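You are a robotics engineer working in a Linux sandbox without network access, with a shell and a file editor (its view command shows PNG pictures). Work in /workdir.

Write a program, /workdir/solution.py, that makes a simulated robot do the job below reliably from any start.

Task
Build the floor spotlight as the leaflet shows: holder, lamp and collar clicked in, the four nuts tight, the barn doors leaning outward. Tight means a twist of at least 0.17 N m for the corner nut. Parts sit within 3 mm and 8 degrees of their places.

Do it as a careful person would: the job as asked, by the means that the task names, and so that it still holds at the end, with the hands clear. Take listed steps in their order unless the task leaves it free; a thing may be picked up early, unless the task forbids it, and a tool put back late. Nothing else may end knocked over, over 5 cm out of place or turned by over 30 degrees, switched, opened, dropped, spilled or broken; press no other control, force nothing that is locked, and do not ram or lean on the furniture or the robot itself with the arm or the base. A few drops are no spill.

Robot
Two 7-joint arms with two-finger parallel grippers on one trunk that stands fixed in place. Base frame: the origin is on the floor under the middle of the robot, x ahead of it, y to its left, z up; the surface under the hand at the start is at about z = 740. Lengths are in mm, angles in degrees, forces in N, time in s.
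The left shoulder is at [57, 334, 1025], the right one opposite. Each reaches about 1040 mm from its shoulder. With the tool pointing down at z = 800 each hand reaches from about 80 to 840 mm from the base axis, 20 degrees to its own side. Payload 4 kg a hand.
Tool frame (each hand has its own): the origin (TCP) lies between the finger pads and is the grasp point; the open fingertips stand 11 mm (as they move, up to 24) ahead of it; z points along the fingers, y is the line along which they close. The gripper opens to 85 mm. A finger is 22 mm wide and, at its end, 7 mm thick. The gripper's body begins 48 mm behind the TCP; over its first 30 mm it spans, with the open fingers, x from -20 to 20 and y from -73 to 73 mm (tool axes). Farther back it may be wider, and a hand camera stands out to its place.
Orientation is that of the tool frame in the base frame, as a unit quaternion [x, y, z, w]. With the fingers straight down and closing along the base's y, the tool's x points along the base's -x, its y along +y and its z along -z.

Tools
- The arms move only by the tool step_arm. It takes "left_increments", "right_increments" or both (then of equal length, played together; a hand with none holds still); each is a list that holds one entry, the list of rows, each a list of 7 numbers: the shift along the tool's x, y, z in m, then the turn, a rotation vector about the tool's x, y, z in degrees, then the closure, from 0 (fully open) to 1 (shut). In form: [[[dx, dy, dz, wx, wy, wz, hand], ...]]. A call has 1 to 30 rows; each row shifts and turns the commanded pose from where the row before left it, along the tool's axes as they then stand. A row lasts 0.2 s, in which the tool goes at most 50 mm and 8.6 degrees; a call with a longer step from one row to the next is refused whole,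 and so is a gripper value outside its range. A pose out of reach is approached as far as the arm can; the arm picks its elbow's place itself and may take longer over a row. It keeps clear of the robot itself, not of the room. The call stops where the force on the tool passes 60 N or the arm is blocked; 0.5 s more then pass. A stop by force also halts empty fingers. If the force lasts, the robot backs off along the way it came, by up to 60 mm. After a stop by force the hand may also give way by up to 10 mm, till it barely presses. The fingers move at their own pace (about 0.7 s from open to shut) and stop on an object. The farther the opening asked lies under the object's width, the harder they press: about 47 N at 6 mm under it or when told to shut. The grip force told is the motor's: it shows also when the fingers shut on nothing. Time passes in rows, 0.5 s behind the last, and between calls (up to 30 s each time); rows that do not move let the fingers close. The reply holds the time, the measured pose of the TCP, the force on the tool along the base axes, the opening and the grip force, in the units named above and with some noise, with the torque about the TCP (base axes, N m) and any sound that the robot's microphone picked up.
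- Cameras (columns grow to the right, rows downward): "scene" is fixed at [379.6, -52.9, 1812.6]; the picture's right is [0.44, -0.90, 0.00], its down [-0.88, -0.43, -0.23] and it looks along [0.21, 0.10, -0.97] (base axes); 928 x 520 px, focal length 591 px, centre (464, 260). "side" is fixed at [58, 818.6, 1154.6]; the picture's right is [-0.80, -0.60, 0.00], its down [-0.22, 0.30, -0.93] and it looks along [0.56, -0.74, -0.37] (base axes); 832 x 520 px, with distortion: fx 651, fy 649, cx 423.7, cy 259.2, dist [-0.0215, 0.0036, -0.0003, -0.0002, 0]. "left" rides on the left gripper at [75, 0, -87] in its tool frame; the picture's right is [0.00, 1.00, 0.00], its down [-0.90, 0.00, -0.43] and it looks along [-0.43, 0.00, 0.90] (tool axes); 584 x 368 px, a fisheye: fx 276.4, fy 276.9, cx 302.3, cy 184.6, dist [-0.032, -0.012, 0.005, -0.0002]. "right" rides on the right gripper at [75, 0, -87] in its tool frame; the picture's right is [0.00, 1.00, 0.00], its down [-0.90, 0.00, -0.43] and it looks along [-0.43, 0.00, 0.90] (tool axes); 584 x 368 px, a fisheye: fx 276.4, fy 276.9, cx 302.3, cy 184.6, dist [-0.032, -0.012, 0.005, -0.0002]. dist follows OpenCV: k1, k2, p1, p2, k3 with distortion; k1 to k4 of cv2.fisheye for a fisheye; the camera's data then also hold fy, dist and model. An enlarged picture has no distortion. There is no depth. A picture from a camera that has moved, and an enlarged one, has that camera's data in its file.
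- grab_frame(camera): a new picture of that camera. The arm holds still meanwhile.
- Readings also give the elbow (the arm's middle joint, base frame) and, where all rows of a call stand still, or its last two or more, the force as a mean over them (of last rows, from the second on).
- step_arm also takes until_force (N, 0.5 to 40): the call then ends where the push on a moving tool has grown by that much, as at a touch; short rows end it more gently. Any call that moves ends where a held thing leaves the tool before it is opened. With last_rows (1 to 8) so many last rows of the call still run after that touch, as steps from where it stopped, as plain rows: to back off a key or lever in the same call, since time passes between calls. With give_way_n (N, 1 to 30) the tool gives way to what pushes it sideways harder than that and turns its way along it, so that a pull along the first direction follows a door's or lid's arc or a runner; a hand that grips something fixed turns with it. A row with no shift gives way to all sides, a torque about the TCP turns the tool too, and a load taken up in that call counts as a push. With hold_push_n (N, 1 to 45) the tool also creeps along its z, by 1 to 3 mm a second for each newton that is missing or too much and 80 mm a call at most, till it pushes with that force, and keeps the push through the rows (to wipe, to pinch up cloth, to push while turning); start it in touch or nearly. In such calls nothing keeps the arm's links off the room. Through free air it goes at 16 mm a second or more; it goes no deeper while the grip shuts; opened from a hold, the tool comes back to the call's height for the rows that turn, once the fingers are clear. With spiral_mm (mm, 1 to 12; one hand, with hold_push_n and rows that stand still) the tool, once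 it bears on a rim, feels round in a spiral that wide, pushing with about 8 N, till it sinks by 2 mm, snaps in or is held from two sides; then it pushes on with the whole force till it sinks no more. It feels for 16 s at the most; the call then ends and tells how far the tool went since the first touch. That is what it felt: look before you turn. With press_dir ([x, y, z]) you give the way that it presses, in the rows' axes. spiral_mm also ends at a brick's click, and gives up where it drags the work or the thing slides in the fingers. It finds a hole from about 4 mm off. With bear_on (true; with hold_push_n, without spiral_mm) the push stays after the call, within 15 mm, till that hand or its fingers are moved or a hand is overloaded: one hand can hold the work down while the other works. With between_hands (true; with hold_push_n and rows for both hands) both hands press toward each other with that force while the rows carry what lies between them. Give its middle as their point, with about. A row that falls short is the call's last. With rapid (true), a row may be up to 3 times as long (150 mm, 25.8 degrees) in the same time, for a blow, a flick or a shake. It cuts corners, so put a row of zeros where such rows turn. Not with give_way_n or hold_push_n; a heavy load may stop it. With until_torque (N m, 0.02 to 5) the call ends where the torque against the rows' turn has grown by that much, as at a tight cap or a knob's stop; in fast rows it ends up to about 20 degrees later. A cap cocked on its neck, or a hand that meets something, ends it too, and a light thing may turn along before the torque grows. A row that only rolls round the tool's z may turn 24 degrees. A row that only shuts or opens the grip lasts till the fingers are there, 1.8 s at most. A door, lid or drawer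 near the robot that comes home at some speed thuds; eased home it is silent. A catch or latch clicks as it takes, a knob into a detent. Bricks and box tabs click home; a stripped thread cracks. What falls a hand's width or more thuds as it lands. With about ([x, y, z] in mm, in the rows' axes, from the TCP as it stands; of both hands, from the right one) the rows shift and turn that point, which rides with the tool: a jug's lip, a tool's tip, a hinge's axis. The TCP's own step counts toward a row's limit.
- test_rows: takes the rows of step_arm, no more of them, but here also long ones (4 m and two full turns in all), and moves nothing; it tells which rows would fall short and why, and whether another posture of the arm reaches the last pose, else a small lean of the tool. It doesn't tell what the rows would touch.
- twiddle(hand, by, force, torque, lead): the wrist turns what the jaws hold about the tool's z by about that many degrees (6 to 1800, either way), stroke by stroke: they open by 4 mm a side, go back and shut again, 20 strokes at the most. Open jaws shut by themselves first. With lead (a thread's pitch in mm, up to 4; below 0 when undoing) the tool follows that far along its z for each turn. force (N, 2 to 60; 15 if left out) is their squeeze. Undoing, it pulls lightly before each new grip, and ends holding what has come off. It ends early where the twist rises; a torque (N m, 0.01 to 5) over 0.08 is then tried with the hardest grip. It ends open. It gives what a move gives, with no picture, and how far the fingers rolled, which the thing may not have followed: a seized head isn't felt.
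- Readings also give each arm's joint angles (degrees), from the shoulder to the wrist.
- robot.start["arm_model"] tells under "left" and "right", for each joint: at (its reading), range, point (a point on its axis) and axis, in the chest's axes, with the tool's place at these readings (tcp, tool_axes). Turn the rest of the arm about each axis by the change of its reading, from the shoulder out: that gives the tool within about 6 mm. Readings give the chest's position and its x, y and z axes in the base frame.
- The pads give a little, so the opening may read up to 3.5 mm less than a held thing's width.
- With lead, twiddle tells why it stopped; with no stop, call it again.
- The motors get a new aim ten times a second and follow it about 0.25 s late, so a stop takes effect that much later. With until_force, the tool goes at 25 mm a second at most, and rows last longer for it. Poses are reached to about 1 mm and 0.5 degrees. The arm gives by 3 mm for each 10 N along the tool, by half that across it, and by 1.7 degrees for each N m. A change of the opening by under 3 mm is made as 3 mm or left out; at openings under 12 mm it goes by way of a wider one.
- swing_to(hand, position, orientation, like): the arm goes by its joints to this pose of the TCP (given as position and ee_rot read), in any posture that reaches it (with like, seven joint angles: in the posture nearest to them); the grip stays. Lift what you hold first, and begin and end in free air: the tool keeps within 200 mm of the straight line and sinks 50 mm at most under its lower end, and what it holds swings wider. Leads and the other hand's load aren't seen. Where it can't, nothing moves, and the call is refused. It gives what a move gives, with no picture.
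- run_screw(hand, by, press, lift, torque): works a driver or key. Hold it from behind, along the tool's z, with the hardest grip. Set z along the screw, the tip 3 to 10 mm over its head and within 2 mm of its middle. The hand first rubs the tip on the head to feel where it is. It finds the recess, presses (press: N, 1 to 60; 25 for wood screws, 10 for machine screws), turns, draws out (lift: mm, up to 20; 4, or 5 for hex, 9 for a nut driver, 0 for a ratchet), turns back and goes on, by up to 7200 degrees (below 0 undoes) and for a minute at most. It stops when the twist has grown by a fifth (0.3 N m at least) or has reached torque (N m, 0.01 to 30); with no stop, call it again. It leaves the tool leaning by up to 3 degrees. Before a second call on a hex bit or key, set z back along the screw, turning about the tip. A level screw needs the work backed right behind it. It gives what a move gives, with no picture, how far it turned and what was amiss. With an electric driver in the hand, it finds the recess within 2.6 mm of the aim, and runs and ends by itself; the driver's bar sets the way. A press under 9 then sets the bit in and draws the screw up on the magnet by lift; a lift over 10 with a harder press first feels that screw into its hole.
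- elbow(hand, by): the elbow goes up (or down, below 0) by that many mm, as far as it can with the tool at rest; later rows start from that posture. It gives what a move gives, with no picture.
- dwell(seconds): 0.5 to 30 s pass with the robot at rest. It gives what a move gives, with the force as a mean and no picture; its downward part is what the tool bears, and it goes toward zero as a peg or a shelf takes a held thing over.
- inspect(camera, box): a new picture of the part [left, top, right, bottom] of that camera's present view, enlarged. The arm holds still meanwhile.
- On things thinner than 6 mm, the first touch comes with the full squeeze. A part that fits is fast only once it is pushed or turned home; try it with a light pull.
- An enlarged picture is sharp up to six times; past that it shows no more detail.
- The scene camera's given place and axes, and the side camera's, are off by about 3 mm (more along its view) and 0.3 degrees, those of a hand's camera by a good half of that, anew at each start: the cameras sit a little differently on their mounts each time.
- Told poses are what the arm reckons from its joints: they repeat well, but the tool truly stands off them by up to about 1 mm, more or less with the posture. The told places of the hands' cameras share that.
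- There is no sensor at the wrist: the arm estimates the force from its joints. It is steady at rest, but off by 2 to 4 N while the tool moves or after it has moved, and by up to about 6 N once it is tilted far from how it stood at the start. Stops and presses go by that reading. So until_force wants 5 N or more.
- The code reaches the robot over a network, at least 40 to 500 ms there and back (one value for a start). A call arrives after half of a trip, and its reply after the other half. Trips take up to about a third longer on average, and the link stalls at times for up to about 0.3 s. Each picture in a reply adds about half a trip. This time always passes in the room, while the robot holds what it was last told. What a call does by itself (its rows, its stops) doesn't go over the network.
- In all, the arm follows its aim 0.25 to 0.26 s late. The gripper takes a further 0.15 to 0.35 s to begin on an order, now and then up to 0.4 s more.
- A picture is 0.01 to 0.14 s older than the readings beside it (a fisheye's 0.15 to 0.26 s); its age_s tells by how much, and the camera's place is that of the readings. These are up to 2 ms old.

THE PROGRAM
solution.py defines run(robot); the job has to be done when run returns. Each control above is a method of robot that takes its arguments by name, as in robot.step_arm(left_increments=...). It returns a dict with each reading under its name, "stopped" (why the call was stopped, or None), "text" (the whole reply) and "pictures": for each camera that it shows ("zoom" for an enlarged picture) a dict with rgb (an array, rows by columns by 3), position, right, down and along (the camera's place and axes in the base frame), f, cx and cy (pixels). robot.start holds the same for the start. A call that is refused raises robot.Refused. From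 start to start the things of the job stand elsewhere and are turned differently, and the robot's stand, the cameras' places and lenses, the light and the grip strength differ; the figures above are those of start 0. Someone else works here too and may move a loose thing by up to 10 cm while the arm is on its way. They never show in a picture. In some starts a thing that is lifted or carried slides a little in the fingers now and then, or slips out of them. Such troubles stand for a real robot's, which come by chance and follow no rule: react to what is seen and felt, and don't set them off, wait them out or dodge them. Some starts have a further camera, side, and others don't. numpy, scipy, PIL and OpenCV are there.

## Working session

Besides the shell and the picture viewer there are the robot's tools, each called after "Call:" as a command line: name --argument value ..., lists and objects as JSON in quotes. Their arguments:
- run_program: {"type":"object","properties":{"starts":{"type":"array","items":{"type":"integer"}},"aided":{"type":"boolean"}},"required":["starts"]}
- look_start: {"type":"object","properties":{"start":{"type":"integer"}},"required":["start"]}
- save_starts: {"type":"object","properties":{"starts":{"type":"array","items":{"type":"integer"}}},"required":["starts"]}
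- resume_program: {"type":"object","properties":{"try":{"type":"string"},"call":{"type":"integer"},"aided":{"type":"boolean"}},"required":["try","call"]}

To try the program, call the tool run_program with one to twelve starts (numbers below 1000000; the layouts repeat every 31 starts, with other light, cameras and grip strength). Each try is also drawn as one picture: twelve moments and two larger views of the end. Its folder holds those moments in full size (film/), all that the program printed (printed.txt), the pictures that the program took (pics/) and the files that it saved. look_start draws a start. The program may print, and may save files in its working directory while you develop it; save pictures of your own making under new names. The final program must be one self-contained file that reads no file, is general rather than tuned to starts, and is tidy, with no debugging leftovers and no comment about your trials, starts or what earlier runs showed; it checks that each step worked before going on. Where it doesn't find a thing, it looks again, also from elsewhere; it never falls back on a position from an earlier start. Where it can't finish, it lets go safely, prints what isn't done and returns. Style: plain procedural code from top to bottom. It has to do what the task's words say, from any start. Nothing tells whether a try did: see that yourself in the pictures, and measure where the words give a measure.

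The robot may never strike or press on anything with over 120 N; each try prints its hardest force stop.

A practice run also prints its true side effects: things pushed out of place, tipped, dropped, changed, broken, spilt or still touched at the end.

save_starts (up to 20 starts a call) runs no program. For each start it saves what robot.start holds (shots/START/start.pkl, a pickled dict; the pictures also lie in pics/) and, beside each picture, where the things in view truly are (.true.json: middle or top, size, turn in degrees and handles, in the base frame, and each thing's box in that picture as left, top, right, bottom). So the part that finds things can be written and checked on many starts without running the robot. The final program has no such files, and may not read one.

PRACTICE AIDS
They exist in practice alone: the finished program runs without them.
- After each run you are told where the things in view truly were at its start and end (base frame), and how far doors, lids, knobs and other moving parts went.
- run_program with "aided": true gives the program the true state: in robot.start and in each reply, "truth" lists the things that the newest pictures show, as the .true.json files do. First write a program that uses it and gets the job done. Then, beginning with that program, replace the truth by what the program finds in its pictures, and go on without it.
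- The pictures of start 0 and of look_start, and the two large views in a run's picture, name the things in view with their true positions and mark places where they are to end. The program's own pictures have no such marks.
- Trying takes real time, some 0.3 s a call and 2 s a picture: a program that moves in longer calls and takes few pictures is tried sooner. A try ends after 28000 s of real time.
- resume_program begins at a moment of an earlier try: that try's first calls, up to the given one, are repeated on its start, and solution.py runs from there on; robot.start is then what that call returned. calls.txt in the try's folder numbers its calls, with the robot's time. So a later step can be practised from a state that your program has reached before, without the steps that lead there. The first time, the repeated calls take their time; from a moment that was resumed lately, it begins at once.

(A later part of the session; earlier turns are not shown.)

```bash
cd /workdir && cat dev/p4_find.py
```

```text
# ---------------------------------------------------------------- searching a picture for a shape

def plan_view(pictures, low, high, grain, level=TABLE):
    """The pictures of one camera, laid together as if it looked straight down on that part of the table, or of a higher level."""
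    eye, (width, height) = pictures[0]["pose"][:3, 3], (np.subtract(high, low) / grain).astype(int)
    image = np.zeros((height, width, 3), np.float32)
    onto_level = np.array([[grain, 0, low[0]], [0, -grain, high[1]], [0, 0, level], [0, 0, 1]])
    for picture in pictures:
        lens = np.array([[picture["f"], 0, picture["centre"][0]], [0, picture["f"], picture["centre"][1]], [0, 0, 1]])
        blurred = cv2.GaussianBlur(picture["image"], (0, 0), 0.3 * grain * picture["f"] / (eye[2] - level))
        cv2.warpPerspective(blurred, lens @ inv(picture["pose"])[:3] @ onto_level, (width, height), image,
                            cv2.WARP_INVERSE_MAP | cv2.INTER_LINEAR, cv2.BORDER_TRANSPARENT)
    return {"image": image, "pose": shift(*eye) @ turn_x(180), "f": (eye[2] - level) / grain, "grain": grain, "lift": level - TABLE,
            "centre": np.array([eye[0] - low[0], high[1] - eye[1]]) / grain}


def at_height(view, pixel, height):
    ray = view["pose"][:3, :3] @ np.append((pixel - view["centre"]) / view["f"], 1)
    return view["pose"][:3, 3] + ray * (height - view["pose"][2, 3]) / ray[2]


def tints_of(view, close=False):
    """Brightness, red over blue and red over green, as logarithms and measured against the table around.
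    A close view may show much wood, which is then not taken for the table."""
    image, stride = view["image"] + 4, int(15 / view["grain"])
    small = image[stride // 2::stride, stride // 2::stride].copy()
    other, blue, redness = small.max(2) < 5, small[..., 2], np.log(small[..., 0] / small[..., 2])
    if close:
        other |= redness > np.median(redness[blue >= np.percentile(blue, 80)]) + 0.2
    small = small[tuple(ndimage.distance_transform_edt(other, return_distances=False, return_indices=True))]
    table = cv2.blur(ndimage.percentile_filter(small, 75, size=(23, 23, 1)), (5, 5))
    red, green, blue = np.moveaxis(np.log(image / cv2.resize(table, image.shape[1::-1])), 2, 0)
    return (red + green + blue) / 3, red - blue, red - green


def likeness(tints, colour):
    return np.max([np.prod([np.clip(1 - np.maximum(low - tint, tint - high) / soft, 0, 1)
                            for tint, (low, high), soft in zip(tints, ranges, (0.15, 0.06, 0.05))], 0) for ranges in colour], 0)


def edge_layers(image):
    """How much of an edge there is at each pixel, for each of eight directions."""
    logs = np.log(image + 25)
    dx, dy = cv2.Sobel(logs, -1, 1, 0, scale=1 / 8), cv2.Sobel(logs, -1, 0, 1, scale=1 / 8)
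    doubled = np.dstack([(dx * dx - dy * dy).sum(2), 2 * (dx * dy).sum(2)])
    power = norm(doubled)
    return [np.clip(doubled @ np.float32((np.cos(angle), np.sin(angle))) / (power + 1e-9), 0, 1) ** 2 * power / (power + 0.05 ** 2)
            for angle in np.arange(8) * np.pi / 4]


def stacked(layers, paint, spread):
    layers = np.array([cv2.blur(cv2.dilate(layer, np.ones((spread, spread))), (3, 3)) for layer in layers])
    return np.vstack([*(layers - 0.6 * layers.mean(0)) * 1.2, paint])


def visible_paint(shape, pose, view):
    return shape["paint"][~hidden(carry(inv(pose), view["pose"][:3, 3]), shape["paint"], shape)]


def scores_at(shape, pose, view, stack, offsets, aspects):
    """How well the view shows the shape at the pose, shifted across the view by each of the offsets (pixels).
    aspects remembers which points show from which side."""
    seen = inv(view["pose"]) @ pose
    side = tuple(np.round(unit(seen[:3, 3] @ seen[:3, :3]) * 7))
    if side not in aspects:
        chosen, paint = visible_edges(shape, pose, view, most=130), visible_paint(shape, pose, view)
        edges = shape["points"][chosen]
        aspects[side] = len(edges), np.vstack([edges + shape["tangents"][chosen], edges, paint, shape["anchor"]])
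    count, points = aspects[side]
    if count < 8 or len(points) < 2 * count + 2:
        return np.zeros(len(offsets))
    local = np.float32(carry(seen, points))
    pixels = local[:, :2] / local[:, 2:] * np.float32(view["f"]) + np.float32(view["centre"])
    along, pixels, scale = pixels[:count] - pixels[count:2 * count], pixels[count:], local[-1, 2] / local[count:, 2]
    size = cv2.contourArea(cv2.convexHull(pixels)) ** 0.25
    pixels[:count, 1] += np.round(np.arctan2(along[:, 0], -along[:, 1]) * 8 / np.pi) % 8 * len(view["image"])
    pixels[count:, 1] += 8 * len(view["image"])
    columns, rows = (offsets[:, (axis, 2)] @ np.array([scale, pixels[:, axis]]) for axis in (0, 1))
    weights = np.float32(np.repeat((0.65 / count, 0.35 / (len(pixels) - count)), (count, len(pixels) - count)))
    return (cv2.remap(stack, columns, rows, cv2.INTER_NEAREST) @ weights - 0.3) * size


def slack_of(kind):
    return float(np.clip(radius_of(SHAPES[kind]) / 16, 1.5, 5))


def search(kind, lies, view, layers, paint, region):
    """Poses, the likeliest first, at which the view may show the thing with its anchor in the region."""
    shape, stride = SHAPES[kind], round(slack_of(kind) / view["grain"])
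    stack, found = stacked(layers, paint, stride | 1), []
    count, labels = cv2.connectedComponents(np.uint8(region[::stride, ::stride]))
    for label in range(1, count):
        spots = np.argwhere(labels == label)[:, ::-1] * stride
        cells = (spots - spots.min(0)) // min(250 / view["grain"], 170 * stride) @ (1, 100)
        for cell in np.unique(cells):
            here, aspects = spots[cells == cell], {}
            middle = here.mean(0)
            offsets = np.float32(np.c_[here - middle, np.ones(len(here))])
            for lie in lies:
                anchor = carry(lie, shape["anchor"])
                scores = scores_at(shape, shift(*at_height(view, middle, anchor[2]) - anchor) @ lie, view, stack, offsets, aspects)
                found += [(scores[index], here[index], anchor, lie) for index in np.argsort(-scores)[:1 + 150 // len(lies)]]
    return [shift(*at_height(view, best, anchor[2]) - anchor) @ lie
            for score, best, anchor, lie in sorted(found, key=lambda item: -item[0])[:600] if score > 0]


def resting(kind, frame, lift=0.0):
    return shift(z=TABLE + lift - carry(frame, SHAPES[kind]["points"])[:, 2].min()) @ frame


def laid_flat(kind, pose):
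    """The pose, set exactly on the table if the thing is seen to lie flat on it."""
    middle = shift(*middle_of(SHAPES[kind]))
    for lie in KINDS[kind]["lies"]:
        flat = pose @ middle @ turn_onto(lie[2, :3], pose[2, :3]) @ inv(middle)
        if angle_between(lie[2, :3], pose[2, :3]) < 3 and -4 < (flat - resting(kind, flat))[2, 3] < 2:
            return resting(kind, flat)
    return pose


def usual_lies(kind):
    step = np.degrees(1.6 * slack_of(kind) / radius_of(SHAPES[kind]))
    return [resting(kind, turn_z(yaw) @ lie, KINDS[kind]["lift"])
            for lie in KINDS[kind]["lies"] for yaw in np.arange(0, KINDS[kind]["yaws"] + 1e-3, step)]


def any_lies(kind):
    index = np.arange(9 if KINDS[kind]["round"] else 100) + 0.5
    slopes = np.degrees(np.arccos(1 - (1 if "panel" in kind else 2) * index / len(index)))
    return [resting(kind, turn_z(yaw) @ turn_x(slope) @ turn_z(137.5 * spin), 3)
            for spin, slope in zip(index, slopes) for yaw in range(0, 360, 12)]


def apart(kind, first, second):
    """The farthest that a point of the thing lies from where any of its like would lie at the other pose."""
    points = SHAPES[kind]["points"][::7] * ((0, 0, 1) if KINDS[kind]["round"] else 1)
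    return min(norm(carry(first @ same, points) - carry(second, points)).max() for same in symmetries(kind))


def symmetries(kind):
    return [turn_z(360 * index / KINDS[kind]["fold"]) for index in range(KINDS[kind]["fold"])]


def silhouette(shape, pose, view):
    mask = np.zeros(view["image"].shape[:2], np.uint8)
    for triangle in project(view, carry(pose, shape["triangles"])):
        cv2.fillConvexPoly(mask, np.int32(triangle.round()), 1)
    return cv2.dilate(mask, np.ones((3, 3))) > 0


def showing(pictures, kind, pose):
    points = carry(pose, SHAPES[kind]["points"][::9])
    return [picture for picture in pictures
            if (np.abs(project(picture, points) / picture["image"].shape[1::-1] - 0.5) < 0.5).all(1).any()]


def solids(near, reach, without=()):
    """Shape and pose of the known things about a point."""
    return [(SHAPES[thing["kind"]], thing["pose"]) for thing in state["things"]
            if not any(thing is other for other in without)
            and norm(centre_of(thing) - near) < reach + radius_of(SHAPES[thing["kind"]])]


def centre_of(thing):
    return carry(thing["pose"], middle_of(SHAPES[thing["kind"]]))


def rating(kind, pose, score, view, paint):
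    spots = project(view, carry(pose, visible_paint(SHAPES[kind], pose, view)))
    if len(spots) < 3:
        return 0.0
    narrow = min(cv2.minAreaRect(np.float32(spots))[1]) * view["grain"]
    return score * np.sqrt(sample(paint, spots[None]).mean() * (min(1, narrow / 16) if kind == "leaf" else 1))


def distinct(kind, poses, most):
    kept = []
    for pose in poses:
        if len(kept) < most and all(apart(kind, pose, other) > min(5 * slack_of(kind), 12) for other in kept):
            kept.append(pose)
    return kept


def blobs(paint, slack, most):
    """The thickest patches of a colour, somewhat widened."""
    count, labels = cv2.connectedComponents(cv2.dilate(np.uint8(cv2.blur(paint, (3, 3)) > 0.5), np.ones((int(2 * slack) | 1,) * 2)))
    weights = np.bincount(labels.ravel(), cv2.distanceTransform(np.uint8(paint > 0.5), cv2.DIST_L2, 3).ravel() ** 2)[1:]
    return np.isin(labels, np.argsort(-weights)[:most] + 1)


def extent(along, area):
    """How far points, each standing for that area, reach in one direction. What sticks out over a long edge is left out."""
    strips = np.int32((along - along.min()) / 9)
    chords = np.bincount(strips) * area / 9
    beyond = np.maximum.accumulate(chords[::-1])[::-1]
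    edge = chords[:-3][(chords[:-3] > 400) & (beyond[3:] < 0.4 * chords[:-3])].max(initial=0)
    return along[beyond[strips] > 0.4 * edge].max()


def table_of(view, tints):
    """The corners of the bare, bright oblong that lies before the robot."""
    (left, top), (right, bottom) = project(view, [(450, 500, TABLE), (850, -200, TABLE)]).astype(int)
    green = view["image"][..., 1]
    bare = (likeness(tints, BARE) > 0.5) & (green > 0.6 * np.percentile(green[top:bottom, left:right], 70))
    labels = cv2.connectedComponents(cv2.erode(np.uint8(bare), np.ones((3, 3))))[1]
    table = ndimage.binary_fill_holes(labels == np.bincount(labels[top:bottom, left:right].ravel(), minlength=2)[1:].argmax() + 1)
    rim = table & ~ndimage.binary_erosion(table, np.ones((3, 3))) & ndimage.binary_erosion(green > 0, iterations=12)
    inside, rim = (np.argwhere(mask)[:, ::-1] * (1, -1) * view["grain"] + at_height(view, np.zeros(2), TABLE)[:2] for mask in (table, rim))
    yaw = max(np.arange(0, 180, 0.5), key=lambda yaw: np.bincount(np.int32(rim @ turn_z(yaw)[:2, 0] / 6 + 1000)).max())
    ways = [turn_z(yaw + quarter)[:2, 0] for quarter in (0, 90, 180, 270)]
    sides = [way * extent(inside @ way, view["grain"] ** 2) for way in ways]
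    return np.float32(sides + np.roll(sides, 1, 0))


def covered(thing, view, tints):
    """The pixels that a known thing accounts for. Parts may lie on the bare wooden things and, above the table, on what is built."""
    mask = silhouette(SHAPES[thing["kind"]], thing["pose"], view) & (not (view["lift"] and "seat" in thing))
    if KINDS[thing["kind"]]["colour"] is WOOD:
        mask &= (likeness(tints, WOOD) > 0.3) & (tints[1] < 4.3 * tints[2])
    return mask


def of_kind(kind):
    return [thing for thing in state["things"] if thing["kind"] == kind]


def stocked_rack(pose, view, tints):
    """The rack and the panels in its slots; the two bluest are the plain ones."""
    poses = [pose @ shift(0, slot, 6) for slot in SLOTS]
    top = [(x, y, z) for x in range(-30, 31, 5) for y in (-1, 0, 1) for z in (70, 78)]
    order = np.argsort([sample(tints[2], project(view, carry(panel, top))[None]).mean() for panel in poses])
    return [{"kind": "panel rack", "pose": pose}] + [
        {"kind": "plain panel" if rank < 2 else "louvred panel", "pose": poses[index]} for rank, index in enumerate(order)]


def built():
    """Shape and pose of the chassis and of the parts on it."""
    return [(SHAPES[thing["kind"]], thing["pose"]) for thing in state["things"] if "seat" in thing]


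def strange_edges(view):
    """The view's edge layers; above the table, without the edges of what is built."""
    known = np.zeros(view["image"].shape[:2], np.uint8)
    for shape, pose in built() if view["lift"] else ():
        pixels = project(view, carry(pose, shape["points"][visible_edges(shape, pose, view, built(), 5000)]))
        known[tuple(np.int32(pixels.round()).T[::-1])] = 1
    return [layer * (1 - cv2.dilate(known, np.ones((3, 3)))) for layer in edge_layers(view["image"])]


def guesses(kind, wanted, usual, second, view, layers, paint):
    """Rough poses for the things of that kind. A second picture, from elsewhere, can tell height and which way up a thing is."""
    shape, lies = SHAPES[kind], usual_lies(kind) if usual else any_lies(kind)
    lifts = np.add(view["lift"], (-24, -8, 8, 24) if view["lift"] and usual else (0,))
    region = blobs(paint, slack_of(kind), 4 * wanted + 6 if usual or view["lift"] else wanted + 1)
    poses = search(kind, [shift(z=lift) @ lie for lift in lifts for lie in lies], view, layers, paint, region)
    poses = distinct(kind, poses, (6 + 5 * wanted) * (1 if usual else 3))
    for index, pose in enumerate(poses if view["lift"] else ()):
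        ray = unit(carry(pose, middle_of(shape)) - view["pose"][:3, 3])
        poses[index] = (likely_poses(shape, pose, second[-1], (), np.c_[ray, np.cross(ray, Z) / 20, Z], 32, 0) + [pose])[0]
    if second and usual:
        poses += [pose @ shift(z=2 * middle_of(shape)[2]) @ turn_y(180) for pose in poses[:4] if kind not in (*FLAT, "mount")]
        poses += [pose for other, pose in state["haunts"][-6:] if other == kind and showing([view], kind, pose)]
    return poses


def candidates(kind, poses, pictures, second, usual):
    """The poses fitted to the pictures, with their scores."""
    shape, slack, fitted = SHAPES[kind], slack_of(kind), []
    play = (5, 5, 5 if KINDS[kind]["lift"] else 0.5, 0.5, 0.5, 5) if usual else (5, 5, 8 if second else 2, 8, 8, 8)
    for pose in poses:
        blockers = solids(pose[:3, 3], radius_of(shape)) if usual or not second else []
        pose, score = fit(shape, pose, showing(pictures, kind, pose), play, blockers, (slack, slack / 2, 0.5))
        if second:
            blockers = solids(pose[:3, 3], radius_of(shape))
            if usual:
                fitted.append(fit(shape, pose, pictures + second, play, blockers, (0.5,)))
            pose = fit(shape, pose, pictures + second, (5, 5, 10, 12, 12, 12), (), (2.5, 1.5, 1))[0]
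            pose, score = fit(shape, pose, pictures + second, (2, 2, 2, 4, 4, 4), blockers, (0.7, 0.4))
            score -= 0.03
        fitted.append((pose, score))
    return [(pose, score) for pose, score in fitted
            if all(kind != other or norm(pose[:3, 3] - place) > 25 for other, place in state["refuted"])]


def doubts(kind, poses):
    """What speaks against each of the poses: that the thing would sink into the table, or share its edges with what is built."""
    edges = cKDTree(np.vstack([np.zeros((1, 3))] + [carry(pose, shape["points"]) for shape, pose in built()]))
    shared = [(edges.query(carry(pose, SHAPES[kind]["points"][::3]), distance_upper_bound=2)[0] < 2).mean() for pose in poses]
    return [max(0, (resting(kind, pose) - pose)[2, 3] - 2.5) / 15 + max(0, share - 0.15) for pose, share in zip(poses, shared)]


def find_missing(pictures, second, view, tints, free, usual, least):
    """Adds what the free part of the view shows of the things not known: as they are apt to lie or have lain, or lying any way."""
    layers = strange_edges(view)
    for thing in state["things"]:
        free = free & ~covered(thing, view, tints)
    for kind, facts in KINDS.items():
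        wanted = facts["count"] - len(of_kind("panel rack" if kind == "stocked rack" else kind))
        sought = facts["loose"] or not least or second and usual and not view["lift"] and kind in ("rest", "block", "leaf rack")
        if wanted <= 0 or not sought or kind == "chassis" and not usual:
            continue
        paint, fitted = likeness(tints, facts["colour"]) * free, []
        for plainly in {usual, usual or bool(second)}:
            fitted += candidates(kind, guesses(kind, wanted, plainly, second, view, layers, paint), pictures, second, plainly)
        fitted = [(pose, score - doubt) for (pose, score), doubt in zip(fitted, doubts(kind, [pose for pose, _ in fitted]))]
        for _ in range(wanted if fitted else 0):
            ratings = [rating(kind, pose, score, view, paint) for pose, score in fitted]
            if max(ratings) < (least or facts["least"]):
                break
            pose = laid_flat(kind, fitted[np.argmax(ratings)][0])
            new = stocked_rack(pose, view, tints) if kind == "stocked rack" else [{"kind": kind, "pose": pose, "unsure": bool(least)}]
            state["things"] += new
            for thing in new:
                free = free & ~covered(thing, view, tints)
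            paint = paint * free


def within(outline, view, margin=0):
    """The pixels that show the inside of an outline on the table, widened by the margin, but not the leaflet's shadow."""
    pixels = np.int32(project(view, np.c_[outline, np.full(len(outline), TABLE)]))
    mask = cv2.fillConvexPoly(np.zeros(view["image"].shape[:2], np.uint8), pixels, 1)
    mask = cv2.dilate(mask, np.ones((int(2 * margin / view["grain"]) | 1,) * 2)) * (view["image"].max(2) > 0)
    for leaflet in of_kind("leaflet"):
        shadow = np.int32(project(view, carry(leaflet["pose"], [(-8, -220, 0), (-8, 220, 0), (900, 320, 0), (900, -320, 0)])))
        cv2.fillConvexPoly(mask, shadow, 0)
    return mask > 0


def missing():
    return [kind for kind, facts in KINDS.items() if facts["loose"] and len(of_kind(kind)) < facts["count"]]


def read_table(pictures, view):
    """Seeks what is missing in ever less usual places and poses."""
    tints = tints_of(view)
    if "table" not in state:
        state["table"] = table_of(view, tints)
    for margin, usual, least in ((0, True, None), (0, False, 0.5), (50, True, 0.45)):
        if missing() or not least:
            find_missing(pictures, [], view, tints, within(state["table"], view, margin), usual, least)


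def read_close_up(pictures, views):
    """Seeks what is missing in several pictures of one place, taking what is clear before what is doubtful."""
    for usual, least in ((True, 0.62), (False, 0.53), (True, 0.4)):
        for picture, view in zip(pictures, views):
            if missing() or usual:
                others = [other for other in pictures if other is not picture]
                find_missing([picture], others, view, tints_of(view, True), within(state["table"], view, 50), usual, least)
```

```bash
cd /workdir && cat dev/p7_move.py; cat dev/harness.py; cat tmp/x_s.py; cat dev/lg.sh dev/sq.sh dev/ov.sh dev/build.sh
```

```text
# ---------------------------------------------------------------- moving through free air

class Trouble(Exception):
    """An action did not go as planned."""


def held_by(hand):
    return state["hold"] if state["hold"] and state["hold"]["hand"] == hand else None


def arm_points(hand):
    """Points on a hand and its forearm."""
    forearm = np.linspace(carry(tool(hand), -WRIST_TO_TCP * Z), reading(hand, "elbow"), 8)
    return np.vstack([carry(tool(hand), hand_points(hand_boxes(0, 85), 4)), *(forearm + 55 * way for way in (X, Y, Z, -X, -Y, -Z))])


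def raised(hand, pose, height):
    """The pose lifted to the height, and drawn toward the shoulder as far as the reach demands."""
    inward = unit((state["shoulder"][hand] - pose[:3, 3]) * (1, 1, 0))
    poses = np.array([shift(*(inward * pull + Z * max(0, height - pose[2, 3]))) @ pose for pull in range(0, 200, 15)])
    reached = np.isfinite(strain(hand, poses))
    return poses[reached.argmax()] if reached.any() else None


def aloft(hand, pose):
    """The pose lifted well above all that stands on the table, or as high as the arm can."""
    return next((high for height in (1100, 1050, 1000) if (high := raised(hand, pose, height)) is not None), pose)


def gaps_at(hand, poses, points):
    """The room that the hand, its load and its forearm have at each of the poses."""
    width, hold = float(reading(hand, "grip_width")), held_by(hand)
    boxes = hand_boxes(width, width)
    if hold:
        load = carry(inv(hold["grip"]["frame"]), SHAPES[hold["thing"]["kind"]]["points"])
        load = np.vstack([load, load * (1, -1, 1)])
        boxes = np.vstack([boxes, np.float32([(load.min(0), load.max(0))])])
    corners, tall = hand_points(boxes, 2), points[points[:, 2] > TABLE + 60]
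    for pose in poses:
        yield min(room(pose, boxes, points), carry(pose, corners)[:, 2].min() - TABLE - 25, arm_room(hand, pose, tall))


def hazard(hand, path, points):
    """By how much the hand and its load lack room along the path. They may have less near its ends."""
    path = path[:1] + through(path, 24)
    gaps = np.array(list(gaps_at(hand, path, points)))
    gone = np.cumsum([0] + [46 * rows_between(a, shift(z=0.7 * (a - b)[2, 3]) @ b) for a, b in zip(path, path[1:])])
    wanted = np.minimum(20, np.minimum(gaps[0] - 1 + gone / 5, gaps[-1] - 1 + (gone[-1] - gone) / 5))
    return float((np.clip(wanted - gaps, 0, None) ** 2).sum())


def low_way(hand, start, goal, points):
    """The way that keeps a load close above the table and the things on it, so that it has not far to fall; None if there is none."""
    poses, heights = [start] + arc(hand, start, goal), []
    for pose in poses:
        column = np.array([placed(pose, (*pose[:2, 3], height)) for height in np.arange(TABLE + 70, 1100, 6)])
        column = column[np.isfinite(strain(hand, column))]
        heights.append(next((high[2, 3] for high, gap in zip(column, gaps_at(hand, column, points)) if gap > 21), np.inf))
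    if max(heights) == np.inf:
        return None
    heights = ndimage.maximum_filter1d(ndimage.grey_closing(heights, 3), 3)
    return through([start] + [placed(pose, (*pose[:2, 3], height)) for pose, height in zip(poses, heights)] + [goal], 36)


def ways_between(hand, start, goal, points):
    """Ever higher ways from the start to the goal."""
    if rows_between(start, goal) < 4:
        yield straight(start, goal, 25)
    if held_by(hand) and (path := low_way(hand, start, goal, points)):
        yield path
    for height in range(int(min(start[2, 3], goal[2, 3])), 1150, 30):
        for back in (0, 80):
            first, last = (raised(hand, pose @ shift(z=-back), height) for pose in (start, goal))
            if first is not None and last is not None:
                yield straight(start, first, 30) + [first] + arc(hand, first, last) + [last] + straight(last, goal, 30)
    yield arc(hand, start, goal)


def way_to(hand, goal):
    """The lowest way to the goal that is clear of the things and of the other arm."""
    start, without = state["aim"][hand], [state["hold"]["thing"]] if held_by(hand) else []
    points = np.float32(np.vstack([obstacles(start[:3, 3], without), obstacles(goal[:3, 3], without), arm_points(other_than(hand))]))
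    least, best = np.inf, None
    for path in ways_between(hand, start, goal, points):
        lack = hazard(hand, [start] + path, points)
        if lack < least - 4:
            least, best = lack, path
        if least < 4:
            break
    return best


def go_along(hand, path):
    """Follows the path, if the arm can do so from the posture that it has. Tells whether it can."""
    if not can_follow(hand, path):
        return False
    if follow(hand, path)["stopped"]:
        raise Trouble("the arm was stopped on its way")
    return True


def travel(hand, goal):
    """Takes the hand to the goal. Where the arm needs another posture for that, it takes it high above the table."""
    if held_by(hand):
        state["hold"]["came from"] = tool(hand)[:3, 3]
    if not go_along(hand, way_to(hand, goal)):
        first, last = (aloft(hand, pose) for pose in (state["aim"][hand], goal))
        if not go_along(hand, way_to(hand, first)):
            line(hand, first, 30)
        for joints in np.linspace(joints_for(hand, first), joints_for(hand, last), 2 + state["troubles"] % 3)[1:]:
            swing(hand, pose_for(hand, joints))
        go_along(hand, way_to(hand, goal))
    if rows_between(tool(hand), goal, 15) > 1:
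        raise Trouble("the arm does not get there")
    raise_elbow(hand)
    if rows_between(tool(hand), goal, 2) > 1:
        line(hand, goal)
    carry_along()


def carry_along():
    if state["hold"]:
        state["hold"]["thing"]["pose"] = tool(state["hold"]["hand"]) @ inv(state["hold"]["grip"]["frame"])


def park(hand):
    """Takes the arm out of the scene camera's view and out of the other arm's way, its shoulder, elbow and wrist bent as the plans take them."""
    pose = shift(197, 706 * SIDE[hand], 960) @ turn_z(180 + 70 * SIDE[hand]) @ DOWN
    if rows_between(tool(hand), pose) > 1:
        travel(hand, pose)
        if reading(hand, "joint angles")[[1, 5]].min() < 0:
            swing(hand, pose)
        call("elbow", hand=hand, by=200)
        state["aim"][hand] = tool(hand)


def viewpoint(hand, pose, back=100):
    """A pose from which the hand sees what it is to grip at the given one."""
    for distance in range(back, 20, -15):
        view = raised(hand, pose @ shift(z=-distance), TABLE + 95)
        if view is not None:
            return view
    return pose @ shift(z=-30)


def vantage(point, distance):
    """What it costs to see the point from above, the best hand for that, and three poses, not in one line, from which to look."""
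    points, best = obstacles(point), (np.inf, None, None)
    for hand in HANDS:
        outward = shift(*point) @ turn_z(heading(point - state["shoulder"][hand]))
        for lean in range(-10, 61, 10):
            for third, extra in ((min(lean + 24, 65), max(0, lean - 41) / 10), (lean - 22, 0.5), (lean + 10, 2)):
                for spin, nearness in ((180, 1), (135, 1), (225, 1), (180, 0.7), (180, 1.4)):
                    poses = np.array([outward @ turn_y(-pitch) @ turn_x(roll) @ turn_z(spin) @ DOWN @ shift(z=-distance / nearness)
                                      for pitch, roll in ((lean, -14), (third, 0), (lean, 14))])
                    cost = strain(hand, poses).max() + extra + abs(lean - 10) / 20 + abs(spin - 180) / 200 + 5 * abs(nearness - 1)
                    if cost < best[0] and all(room(pose, hand_boxes(0, 85), points) > 20 and arm_room(hand, pose, points) > 10
                                              and over_table(pose, {"width": 85}) > 15 for pose in poses):
                        best = cost, hand, poses
    return best


def witness_poses(hand, thing, drop):
    """Two poses from which the free hand sees the part in the other hand from different sides, leaving that room to go down by drop."""
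    centre, blockers, arm = centre_of(thing), blockers_of(thing), arm_points(other_than(hand))
    points = np.float32(np.vstack([obstacles(centre, [thing]), arm, arm - Z * drop / 2, arm - Z * drop]))
    marks = carry(thing["pose"], SHAPES[thing["kind"]]["skin"][:24])
    poses = np.array([shift(*centre) @ turn_z(yaw) @ turn_y(-lean) @ turn_z(spin) @ DOWN @ shift(z=-distance) for yaw in range(0, 360, 15)
                      for lean in (50, 65, 80) for spin in (180, 135, 225) for distance in (170, 240)])
    views = []
    for pose, cost in zip(poses, strain(hand, poses)):
        if cost < 1 and room(pose, hand_boxes(0, 85) * np.float32((1.15, 1.15, 1)), points) > 24 and arm_room(hand, pose, points) > 40:
            eye = (pose @ state["lenses"][hand]["mount"])[:3, 3]
            unseen = np.any([hidden(carry(inv(other), eye), carry(inv(other), marks), shape) for shape, other in blockers], 0).mean()
            cost += 4 * unseen + 8 * max(0, 0.45 - facing(thing, eye)) + norm(eye - centre) / 250 + SIDE[hand] * pose[1, 2] / 2
            views.append((cost, unit(eye - centre), pose))
    if not views:
        return []
    costs, rays, poses = map(np.array, zip(*views))
    joints = joints_for(hand, poses)
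    pairs = costs[:, None] + costs + 1 / (norm(np.cross(rays[:, None], rays)) + 0.02) + norm(joints[:, None] - joints) / 120
    return [poses[index] for index in sorted(np.unravel_index(pairs.argmin(), pairs.shape), key=lambda index: -costs[index])]


def press(hand, poses, force, **options):
    """Plays the poses while the hand presses straight down with that force."""
    return follow(hand, poses, hold_push_n=float(force), press_dir=(-tool(hand)[2, :3]).tolist(), **options)


def relieve(hand):
    """Raises the hand till it no longer presses down."""
    for _ in range(4):
        if reading(hand, "ft_force")[2] > 4:
            line(hand, shift(z=0.6 * reading(hand, "ft_force")[2]) @ state["aim"][hand])


# ======== development harness
import pickle, time, os, traceback, re
np.set_printoptions(precision=2, suppress=True, linewidth=220)
H = {"calls": 0, "t0": time.time(), "n": 0}
LOG = open("log.txt", "a", buffering=1)
def say(*a): print(*a, file=LOG)
def f3(v): return "[" + " ".join("%.1f" % x for x in np.ravel(v)) + "]"
_call = call
def call(control, **a):
    try: r = _call(control, **a)
    except state["robot"].Refused as e:
        say("  !! REFUSED", control, e); H["refused"] = H.get("refused", 0) + 1
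        if H["refused"] > 2: raise KeyboardInterrupt
        raise
    H["calls"] += 1
    if r.get("truth"): H["truth"] = r["truth"]
    special = {k: v for k, v in a.items() if not k.endswith("increments") and k not in ("box", "press_dir")}
    if control == "step_arm": h = "left" if "left_increments" in a else "right"
    else: h = a.get("hand")
    if control == "test_rows":
        if "every row is in reach" not in r["text"]: say("  !! test_rows", r["text"][:500].replace("\n", " | "))
        return r
    if control == "elbow" and H.get("raising"): say("   elbow", h, r[h + "_joint angles"])
    if control in ("twiddle", "swing_to") or control == "step_arm" and (special or r["stopped"]) or re.search("heard", r["text"]):
        text = " | ".join(l for l in r["text"].split("\n") if l.strip() and not re.match(r"(time|left_|right_|chest|truth|\w+ joints allow)", l))[:600]
        say("   #%d t%.0f" % (H["calls"], r["time"]), control, special, *( (f3(r[h + "_position"]), "F", f3(r[h + "_ft_force"]), "w", r[h + "_grip_width"]) if h else ()), text)
    return r
def overlay(thing, pose, picture, blockers, name):
    im = np.clip(picture["image"][..., ::-1] / 255, 0, 1) ** 0.7 * 255; im = np.ascontiguousarray(im.astype(np.uint8)); sh = SHAPES[thing["kind"]]
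    for u in project(picture, carry(pose, sh["points"][visible_edges(sh, pose, picture, blockers, 500)])): cv2.circle(im, (int(u[0] * 16), int(u[1] * 16)), 10, (0, 0, 255), -1, cv2.LINE_AA, 4)
    return im
_locate = locate
def locate(thing, pictures, reach, play, *a, **k):
    t0 = time.time(); pose, score = _locate(thing, pictures, reach, play, *a, **k); H["n"] += 1
    m = middle_of(SHAPES[thing["kind"]]); name = "o%04d_%03d.jpg" % (H["calls"], H["n"])
    say("   locate", thing["kind"], "%.2f" % score, "at", f3(carry(pose, m)), "moved", f3(carry(pose, m) - centre_of(thing)), f3(turn_vector(pose @ inv(thing["pose"]))), name, "%.1fs" % (time.time() - t0))
    near = [x for x in H.get("truth", []) if thing["kind"].split()[-1] in x["name"] and "centre" in x]
    if near and thing["kind"] != "chassis":
        x = min(near, key=lambda x: norm(x["centre"] - carry(pose, m))); say("        truth off", f3(x["centre"] - carry(pose, m)), "tilt", x.get("tilt"), "mine %.0f" % angle_between(pose[:3, 2], Z), "yaw", x.get("yaw"), "mine %.0f" % heading(pose[:3, 0]))
    cv2.imwrite(name, np.hstack([overlay(thing, pose, picture, blockers_of(thing), name) for picture in pictures]), [1, 85])
    return pose, score
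def describe(way):
    t = way["pose"] @ way["grip"]["frame"] if "pose" in way else np.eye(4)
    return "%s lean%.0f w%.0f gap%.0f gc%.1f" % (way["hand"], angle_between(t[:3, 2], -Z), way["grip"]["width"], way.get("gap", 0), way["grip"].get("cost", 0))
_plan_for = plan_for
def plan_for(*a, **k):
    t0 = time.time(); plan, thing = _plan_for(*a, **k)
    say("  plan %.1f" % plan["cost"], *[key + ":" + describe(plan[key]) for key in ("first", "last", "down") if key in plan], "taken w%.0f" % plan["taken"]["width"] if "taken" in plan else "slide " + f3(plan["slide"]) if "slide" in plan else "", "%.1fs" % (time.time() - t0))
    return plan, thing
_hazard = hazard
def hazard(*a):
    H.setdefault("haz", []).append(_hazard(*a)); return H["haz"][-1]
_travel = travel
def travel(hand, goal, *a, **k):
    H["haz"] = []; t0 = state["readings"]["time"]; _travel(hand, goal, *a, **k); t = tool(hand)
    say("   travel", hand, f3(goal[:3, 3]), "ways", len(H["haz"]), "lack %.0f" % min(H["haz"]), "err", f3(t[:3, 3] - goal[:3, 3]), f3(turn_vector(t @ inv(goal))), "q", reading(hand, "joint angles").round().astype(int), "%.0fs" % (state["readings"]["time"] - t0))
_raise_elbow = raise_elbow
def raise_elbow(hand):
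    H["raising"] = 1; _raise_elbow(hand); H["raising"] = 0
_set_grip = set_grip
def set_grip(hand, width):
    w = _set_grip(hand, width)
    if width == 0: say("   shut", hand, w, "F", f3(reading(hand, "ft_force")))
    return w
_line = line
def line(hand, pose, *a, **k):
    r = _line(hand, pose, *a, **k); t = tool(hand)
    say("     line", hand, "err", f3(t[:3, 3] - pose[:3, 3]), f3(turn_vector(t @ inv(pose)))); return r
def traced(name):
    f = globals()[name]
    def g(*a, **k):
        say("  >", name, "#%d t%.0f real%.0f" % (H["calls"], state.get("readings", {}).get("time", 0), time.time() - H["t0"]))
        try: return f(*a, **k)
        except Trouble as e: say("  !!", name, e); raise
    globals()[name] = g
for name in TRACED:
    if name in globals(): traced(name)
_advance = advance
def advance(step, *a, **k):
    pickle.dump({k: v for k, v in state.items() if k not in ("robot", "grips")}, open("ck%04d.pkl" % H["calls"], "wb"))
    n = [s is step for s in state["steps"]].index(True); say("STEP", n, step["kind"], "#%d" % H["calls"])
    if STOP is not None and n >= STOP or state["troubles"] > globals().get("MOST", 9) or time.time() - H["t0"] > globals().get("LIMIT", 9e9): raise KeyboardInterrupt
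    return _advance(step, *a, **k)
_begin = begin
def begin(robot):
    if RESUME:
        state.update(pickle.load(open(RESUME, "rb")), robot=robot, grips={}); H["calls"] = int(RESUME[-8:-4])
        state["readings"].update(robot.start)
        if "steps" not in state:
            for t in state["things"]:
                if "seat" not in t: t["survey"] = 1
            state.update(clicks=2, troubles=0, steps=[{**step, "clicks": sum(bool(o["push"]) for o in STEPS[:i + 1]) * bool(step["push"]), "done": i < 9} for i, step in enumerate(STEPS)])
        for mine, step in zip(state["steps"], STEPS): mine.update(step)
        state.setdefault("look at", []); state.setdefault("haunts", []); state.setdefault("failed", [])
        if state["hold"]: state["hold"].setdefault("came from", tool(state["hold"]["hand"])[:3, 3])
    else: _begin(robot)
    only = globals().get("ONLY", {}).get(int(os.getcwd().split("start")[-1]))
    if only:
        for i, s in enumerate(state["steps"]):
            s["done"] = s["done"] or i not in only
            if s["push"]: s["clicks"] = 0 if s["done"] and "part" not in s else state["clicks"] + sum(bool(o["push"]) and not o["done"] for o in state["steps"][:i + 1])
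_run = run
def run(robot):
    try: _run(robot)
    except KeyboardInterrupt: pass
    except Exception: traceback.print_exc(file=LOG); print(traceback.format_exc()[-500:])
    print("calls", H["calls"], "sim %.0f" % state["readings"]["time"], "real %.0f" % (time.time() - H["t0"]), "cpu %.0f" % time.process_time(), "steps", sum(s["done"] for s in state["steps"]))
LIMIT=4000
MOST=11
START=int(os.getcwd().split("start")[-1]); RNG=np.random.default_rng(START)
ONLY={START:[0,1,2,3,4,6,8] if START%3==0 else [8,9,10,13,14,15,16,17,18]}
NDROP=lambda step: 0 if step["kind"]=="mount" and START%3 else 2
_rows_for=rows_for
def rows_for(hand,path):
    r=_rows_for(hand,path)
    if H.get("drop") is not None and np.allclose(path[-1],H["drop"],atol=1e-6):
        for row in r[hand+"_increments"][0][-3:]: row[6]=float(np.clip(1-(state["hold"]["grip"]["width"]+10)/85,0,1))
    return r
_go_along=go_along
def go_along(hand,path):
    step=H.get("step")
    if held_by(hand) and len(path)>5 and step.get("drops",0)<NDROP(step) and RNG.random()<(0.5 if step["kind"] in("leaf","lamp") else 0.9) and can_follow(hand,path):
        step["drops"]=step.get("drops",0)+1
        gone=np.cumsum([0]+[norm((a-b)[:3,3]) for a,b in zip(path,path[1:])]); k=int(np.searchsorted(gone,RNG.uniform(0,gone[-1])))
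        part=(list(path)+[path[-1]]*2)[:k+2]; H["drop"]=part[-1]; follow(hand,part); H["drop"]=None
        say("  !! DROP",step["kind"],"d%.0f z%.0f"%(norm((path[k]-state["chassis"]["pose"])[:2,3]),path[k][2,3]-740),"#%d"%H["calls"])
        call("dwell",seconds=0.5); set_grip(hand,0)
        raise Trouble("dropped")
    return _go_along(hand,path)
_seek=seek
def seek(kind):
    try: _seek(kind)
    except Trouble as e:
        if "to be seen" in str(e): raise KeyboardInterrupt
        raise
def build():
    global print
    import builtins
    out=[]
    for step in state["steps"]:
        if not step["done"] and time.time()-H["t0"]<LIMIT:
            H["step"]=step; print=lambda *a,**k:k and builtins.print(*a,**k); H["refused"]=0
            try: work_at(step)
            except KeyboardInterrupt: pass
            except Exception: traceback.print_exc(file=LOG); out.append("CRASH")
            print=builtins.print
            out.append("%s:%d%s"%(step["kind"][:5],state["troubles"]-2*step.get("drops",0),"" if step["done"] else "FAIL#%d"%H["calls"]))
            if not step["done"]:
                state["troubles"]=0; state["look at"]=[]
                try:
                    if state["hold"]: put_aside()
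                except Trouble: pass
                if step["kind"] in ("mount","collar"): break
                for o in state["steps"]:
                    if o["host"]==step["kind"] and not o["done"]: o["done"]=True; o["clicks"]=0
                KINDS[step["kind"]]["count"]=len(of_kind(step["kind"]))
    print(*out)
#!/bin/bash
# lg.sh run from-call to-call [width]: log excerpt without line records
awk -v a=$2 -v b=$3 '{ if (match($0,/#[0-9]+/)) n=substr($0,RSTART+1,RLENGTH-1)+0; if (n>=a && n<=b) print }' /workdir/runs/$1/log.txt | grep -v "${5:-^     line}" | sed -e 's/  */ /g' -e "s/'//g" | cut -c1-${4:-190}
#!/bin/bash
# sq.sh run stepRegex: action-level sequence
grep -E "^STEP|!!|  > |plan " /workdir/runs/$1/log.txt | sed -e 's/  */ /g' | awk '/^STEP/{s=$2; next} {print s, $0}' | grep -E "^($2) " | grep -v "> study\|> recover\|> call_w\|> feel_in\|> survey" | sed -e 's/ t[0-9]* real[0-9]*//' -e 's/ [0-9.]*s$//' -e 's/^[0-9]* *//' -e 's/first://' -e 's/lean/L/g' -e 's/gap/g/g' -e 's/left/l/g' -e 's/right/r/g' -e 's/ the [a-z]* panel//' -e 's/^> //' -e 's/^!! [a-z_]*/!!/' | cut -c1-80 | tr '\n' ';' | cut -c1-${3:-3000}; echo
#!/bin/bash
# ov.sh rundir cols height numbers...
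d=$1; c=$2; h=$3; shift 3; f=""
for n in "$@"; do f="$f $(ls /workdir/runs/$d/o*_$(printf %03d $n).jpg)"; done
python3 /workdir/dev/mont.py $c $h $f
#!/bin/bash
# usage: build.sh final | build.sh dev [STOP] [RESUME.pkl] [extra.py]
cd /workdir
cat dev/p[1-9]_*.py > solution.py
if [ "$1" = dev ]; then
  echo "STOP=${2:-None}; RESUME='${3:+/workdir/$3}'; TRACED='survey pick_up pass_over set_down put_home refine tighten study make_sure recover slide_clear click_in put_aside find_chassis check_seat seek call_witness feel_in holds_twist'.split()" >> solution.py
  cat dev/harness.py >> solution.py
  [ -n "$4" ] && cat $4 >> solution.py
fi
python3 -c "import ast;ast.parse(open('/workdir/solution.py').read())" && wc -l solution.py
```

```bash
cd /workdir && dev/sq.sh 042_start277 "9|10" 3500; grep -n "force\b.*stop\|stopped" runs/042_start277/log.txt | grep -iv "until\|touch" | cut -c1-260 | head -20
```

```text
plan 1.7 r L0 w22 g22 gc0.6 last:r L0 w22 g7 gc0.6;refine #94;plan -1.3 r L0 w22 g22 gc0.6 last:r L0 w22 g7 gc0.6;pick_up #96;plan 0.0 last:r L1 w22 g6 gc0.6;put_home #107;!!DROP nut d167 z118 #109;!! dropped;!! the nut is not where it was;make_sure #127;plan 1.9 r L0 w22 g11 gc0.6 last:r L0 w22 g7 gc0.6;refine #143;plan -1.1 r L0 w22 g11 gc0.6 last:r L0 w22 g7 gc0.6;pick_up #145;plan 0.0 last:r L1 w22 g5 gc0.6;put_home #156;!!DROP nut d151 z136 #158;!! dropped;!! the nut is not where it was;make_sure #180;plan 2.0 r L8 w22 g16 gc0.6 last:r L8 w22 g7 gc0.6;refine #200;plan -1.0 r L8 w22 g16 gc0.6 last:r L8 w22 g7 gc0.6;pick_up #202;plan 0.0 last:r L8 w22 g6 gc0.6;put_home #213;check_seat #229;tighten #231;holds_twist #287;plan 2.0 r L0 w22 g7 gc0.6 last:r L0 w22 g7 gc0.6;refine #314;plan -1.0 r L0 w22 g7 gc0.6 last:r L0 w22 g7 gc0.6;pick_up #316;plan 0.0 last:r L2 w22 g6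 gc0.6;put_home #327;!!DROP nut d125 z151 #329;!! dropped;!! the nut is not where it was;make_sure #347;plan 1.9 r L8 w22 g17 gc0.6 last:r L8 w22 g7 gc0.6;refine #364;plan -1.1 r L8 w22 g17 gc0.6 last:r L8 w22 g7 gc0.6;pick_up #366;plan 0.0 last:r L9 w22 g6 gc0.6;put_home #377;!!DROP nut d143 z122 #379;!! dropped;!! the nut is not where it was;make_sure #397;plan 4.3 r L30 w22 g25 gc0.7 last:r L60 w22 g5 gc0.7;refine #413;plan 1.3 r L31 w22 g25 gc0.7 last:r L60 w22 g5 gc0.7;pick_up #415;plan 0.0 last:r L60 w22 g5 gc0.7;put_home #426;find_chassis #433;!! the arm was stopped on its way;!! the arm was stopped on its way;!! the arm was stopped on its way;plan inf;put_aside #436;set_down #436;!! the arm was stopped on its way;!! the arm was stopped on its way;plan inf;put_aside #439;set_down #439;!! the arm was stopped on its way;!! the arm was stopped on its way;plan inf;put_aside #442;set_down #442;!! the arm was stopped on its way;!! the arm was stopped on its way;plan inf;put_aside #445;set_down #445;!! the arm was stopped on its way;!! the arm was stopped on its way;plan inf;put_aside #448;set_down #448;!! the arm was stopped on its way;!! the arm was stopped on its way;plan inf;put_aside #451;set_down #451;make_sure #458;make_sure #471;make_sure #484;make_sure #498;plan 20.4 r L0 w12 g0 gc0.0 slide [28.0 0.0 0.0];refine #514;plan 17.4 r L0 w12 g0 gc0.0 slide [28.0 0.0 0.0];slide_clear #516;make_sure #524;plan 20.4 r L0 w12 g0 gc0.0 slide [24.2 14.0 0.0];refine #540;plan 17.4 r L0 w12 g0 gc0.0 slide [24.2 14.0 0.0];slide_clear #542;make_sure #550;plan 20.5 r L0 w12 g0 gc0.0 slide [34.6 -20.0 0.0];refine #566;plan 17.5 r L0 w12 g0 gc0.0 slide [34.6 -20.0 0.0];slide_clear #568;make_sure #576;plan 20.8 r L0 w12 g0 gc0.0 slide [20.5 56.4 0.0];refine #600;plan 17.8 r L0 w12 g0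 gc0.0 slide [20.5 56.4 0.0];slide_clear #602;make_sure #610;plan 21.0 r L0 w12 g0 gc0.0 slide [-13.9 78.8 0.0];refine #626;plan 18.0 r L0 w12 g0 gc0.0 slide [-13.9 78.8 0.0];slide_clear #628;make_sure #636;plan 21.3 r L0 w12 g0 gc0.0 slide [-64.3 76.6 0.0];refine #662;plan 18.3 r L0 w12 g0 gc0.0 slide [-64.3 76.6 0.0];slide_clear #664;make_sure #672;plan 21.5 r L0 w12 g0 gc0.0 slide [-0.0 -120.0 0.0];refine #698;plan 18.5 r L0 w12 g0 gc0.0 slide [-0.0 -120.0 0.0];slide_clear #700;make_sure #708;plan 21.8 r L0 w12 g0 gc0.0 slide [70.0 -121.2 0.0];refine #724;plan 18.8 r L0 w12 g0 gc0.0 slide [70.0 -121.2 0.0];slide_clear #726;make_sure #734;plan 22.0 r L0 w12 g0 gc0.0 slide [-102.8 -122.6 0.0];refine #750;plan 19.0 r L0 w12 g0 gc0.0 slide [-102.8 -122.6 0.0];slide_clear #752;make_sure #760;plan 24.1 r L0

312:   #435 t639 step_arm {} [620.0 -144.8 882.7] F [-1.9 0.8 1.8] w 21.6 stops so far: 1, the hardest at 72 N | stopped in row 4 (right hand): the force on the tool passed its limit at 72 N (the readings are from after the stop); the commanded pose is now the
313:  !! survey the arm was stopped on its way
314:  !! find_chassis the arm was stopped on its way
315:  !! put_home the arm was stopped on its way
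321:   #438 t643 step_arm {} [620.8 -145.3 882.7] F [-7.9 0.4 1.7] w 21.6 stops so far: 2, the hardest at 72 N | stopped in row 4 (right hand): the force on the tool passed its limit at 62 N (the readings are from after the stop); the commanded pose is now the
322:  !! set_down the arm was stopped on its way
323:  !! put_aside the arm was stopped on its way
329:   #441 t648 step_arm {} [621.0 -145.2 882.2] F [-5.2 1.2 2.1] w 21.6 stops so far: 3, the hardest at 72 N | stopped in row 4 (right hand): the force on the tool passed its limit at 63 N (the readings are from after the stop); the commanded pose is now the
330:  !! set_down the arm was stopped on its way
331:  !! put_aside the arm was stopped on its way
337:   #444 t652 step_arm {} [621.3 -144.9 881.7] F [-6.2 1.4 3.4] w 21.6 stops so far: 4, the hardest at 72 N | stopped in row 4 (right hand): the force on the tool passed its limit at 62 N (the readings are from after the stop); the commanded pose is now the
338:  !! set_down the arm was stopped on its way
339:  !! put_aside the arm was stopped on its way
345:   #447 t657 step_arm {} [619.2 -183.8 878.5] F [-7.0 10.9 -0.2] w 20.8 stops so far: 5, the hardest at 72 N | stopped in row 6 (right hand): the arm was blocked; the commanded pose is now the measured one
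346:  !! set_down the arm was stopped on its way
347:  !! put_aside the arm was stopped on its way
353:   #450 t661 step_arm {} [623.5 -194.3 869.1] F [1.1 -1.2 -0.7] w 18.4 stops so far: 6, the hardest at 72 N | stopped in row 4 (right hand): the force on the tool passed its limit at 66 N (the readings are from after the stop); the commanded pose is now th
354:  !! set_down the arm was stopped on its way
355:  !! put_aside the arm was stopped on its way
```

```bash
cd /workdir && sed -n 285,365p runs/042_start277/log.txt | grep -v "^     line" | sed -e 's/  */ /g' | cut -c1-230; ls runs/042_start277/o04[123]*
```

```text
 > refine #413 t610 real697
 locate nut 0.87 at [580.3 -303.0 750.6] moved [0.1 -0.6 -0.6] [0.2 -0.3 -0.3] o0415_038.jpg 0.2s
STEP 10 nut #415
 plan 1.3 first:right lean31 w22 gap25 gc0.7 last:right lean60 w22 gap5 gc0.7 10.2s
 > pick_up #415 t611 real709
 travel right [554.0 -319.6 794.2] ways 1 lack 0 err [-0.1 -0.5 -0.4] [-0.1 0.3 0.1] q [ -7 38 7 122 -96 25 -45] 1s
 locate nut 0.80 at [580.3 -302.8 750.9] moved [-0.0 0.2 0.3] [-0.0 0.0 0.1] o0420_039.jpg 0.1s
 #422 t622 step_arm {'until_force': 8} [566.8 -311.3 768.9] F [-2.1 -0.1 0.2] w 30.5 
 shut right 21.9 F [-2.2 -0.5 0.7]
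 locate nut 0.81 at [580.8 -303.1 791.8] moved [-0.0 -0.1 -0.1] [-0.1 0.2 0.0] o0426_040.jpg 0.1s
STEP 10 nut #426
 plan 0.0 last:right lean60 w22 gap5 gc0.7 0.0s
 > put_home #426 t626 real720
 elbow right [50.2, 65.0, 22.6, 52.3, 33.6, 90.9, -118.8]
 travel right [619.5 -145.7 913.8] ways 1 lack 0 err [0.2 -0.8 0.7] [0.4 -0.2 -0.1] q [ 50 65 23 52 34 91 -119] 8s
 locate nut 0.87 at [624.5 -163.8 898.6] moved [0.2 0.0 0.0] [-0.1 0.2 -0.0] o0431_041.jpg 0.1s
 locate mount 0.00 at [578.0 -113.6 860.1] moved [0.0 0.0 0.0] [-0.0 -0.0 -0.0] o0433_042.jpg 0.0s
 truth off [-0.0 -0.4 0.9] tilt 0 mine 0 yaw -1.0 mine 179
 locate mount 0.00 at [578.0 -113.6 860.1] moved [0.0 0.0 0.0] [-0.0 -0.0 -0.0] o0433_043.jpg 0.0s
 truth off [-0.0 -0.4 0.9] tilt 0 mine 0 yaw -1.0 mine 179
 locate chassis 0.00 at [578.2 -113.7 805.3] moved [0.0 0.0 0.0] [-0.0 -0.0 0.0] o0433_044.jpg 0.0s
 locate chassis 0.00 at [578.2 -113.7 805.3] moved [0.0 0.0 0.0] [-0.0 -0.0 0.0] o0433_045.jpg 0.0s
 > find_chassis #433 t637 real734
 > survey #433 t637 real734
 #435 t639 step_arm {} [620.0 -144.8 882.7] F [-1.9 0.8 1.8] w 21.6 stops so far: 1, the hardest at 72 N | stopped in row 4 (right hand): the force on the tool passed its limit at 72 N (the readings are from after the stop); the c
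 !! survey the arm was stopped on its way
 !! find_chassis the arm was stopped on its way
 !! put_home the arm was stopped on its way
 > recover #435 t639 real738
STEP 10 nut #436
 plan inf 0.1s
 > put_aside #436 t642 real748
 > set_down #436 t642 real748
 #438 t643 step_arm {} [620.8 -145.3 882.7] F [-7.9 0.4 1.7] w 21.6 stops so far: 2, the hardest at 72 N | stopped in row 4 (right hand): the force on the tool passed its limit at 62 N (the readings are from after the stop); the c
 !! set_down the arm was stopped on its way
 !! put_aside the arm was stopped on its way
 > recover #438 t643 real754
STEP 10 nut #439
 plan inf 0.1s
 > put_aside #439 t646 real764
 > set_down #439 t646 real764
 #441 t648 step_arm {} [621.0 -145.2 882.2] F [-5.2 1.2 2.1] w 21.6 stops so far: 3, the hardest at 72 N | stopped in row 4 (right hand): the force on the tool passed its limit at 63 N (the readings are from after the stop); the c
 !! set_down the arm was stopped on its way
 !! put_aside the arm was stopped on its way
 > recover #441 t648 real771
STEP 10 nut #442
 plan inf 0.0s
 > put_aside #442 t650 real778
 > set_down #442 t650 real778
 #444 t652 step_arm {} [621.3 -144.9 881.7] F [-6.2 1.4 3.4] w 21.6 stops so far: 4, the hardest at 72 N | stopped in row 4 (right hand): the force on the tool passed its limit at 62 N (the readings are from after the stop); the c
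 !! set_down the arm was stopped on its way
 !! put_aside the arm was stopped on its way
 > recover #444 t652 real784
STEP 10 nut #445
 plan inf 0.1s
 > put_aside #445 t654 real792
 > set_down #445 t654 real792
 #447 t657 step_arm {} [619.2 -183.8 878.5] F [-7.0 10.9 -0.2] w 20.8 stops so far: 5, the hardest at 72 N | stopped in row 6 (right hand): the arm was blocked; the commanded pose is now the measured one
 !! set_down the arm was stopped on its way
 !! put_aside the arm was stopped on its way
 > recover #447 t657 real798
STEP 10 nut #448
 plan inf 0.1s
 > put_aside #448 t659 real803
 > set_down #448 t659 real803
 #450 t661 step_arm {} [623.5 -194.3 869.1] F [1.1 -1.2 -0.7] w 18.4 stops so far: 6, the hardest at 72 N | stopped in row 4 (right hand): the force on the tool passed its limit at 66 N (the readings are from after the stop); the 
 !! set_down the arm was stopped on its way
 !! put_aside the arm was stopped on its way
 > recover #450 t661 real807
STEP 10 nut #451
 plan inf 0.1s
 > put_aside #451 t663 real812
 > set_down #451 t663 real812
 elbow right [-11.0, 36.1, -1.8, 119.0, -85.3, 18.7, -57.0]
 travel right [566.8 -311.0 811.8] ways 1 lack 0 err [-0.4 1.3 1.0] [-0.2 0.2 0.3] q [-11 36 -2 119 -85 19 -57] 8s
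 #455 t674 step_arm {'until_force': 6} [566.2 -310.5 766.4] F [-3.1 -1.1 1.7] w 20.0 stops so far: 6, the hardest at 72 N
runs/042_start277/o0415_038.jpg
runs/042_start277/o0420_039.jpg
runs/042_start277/o0426_040.jpg
runs/042_start277/o0431_041.jpg
runs/042_start277/o0433_042.jpg
runs/042_start277/o0433_043.jpg
runs/042_start277/o0433_044.jpg
runs/042_start277/o0433_045.jpg
```

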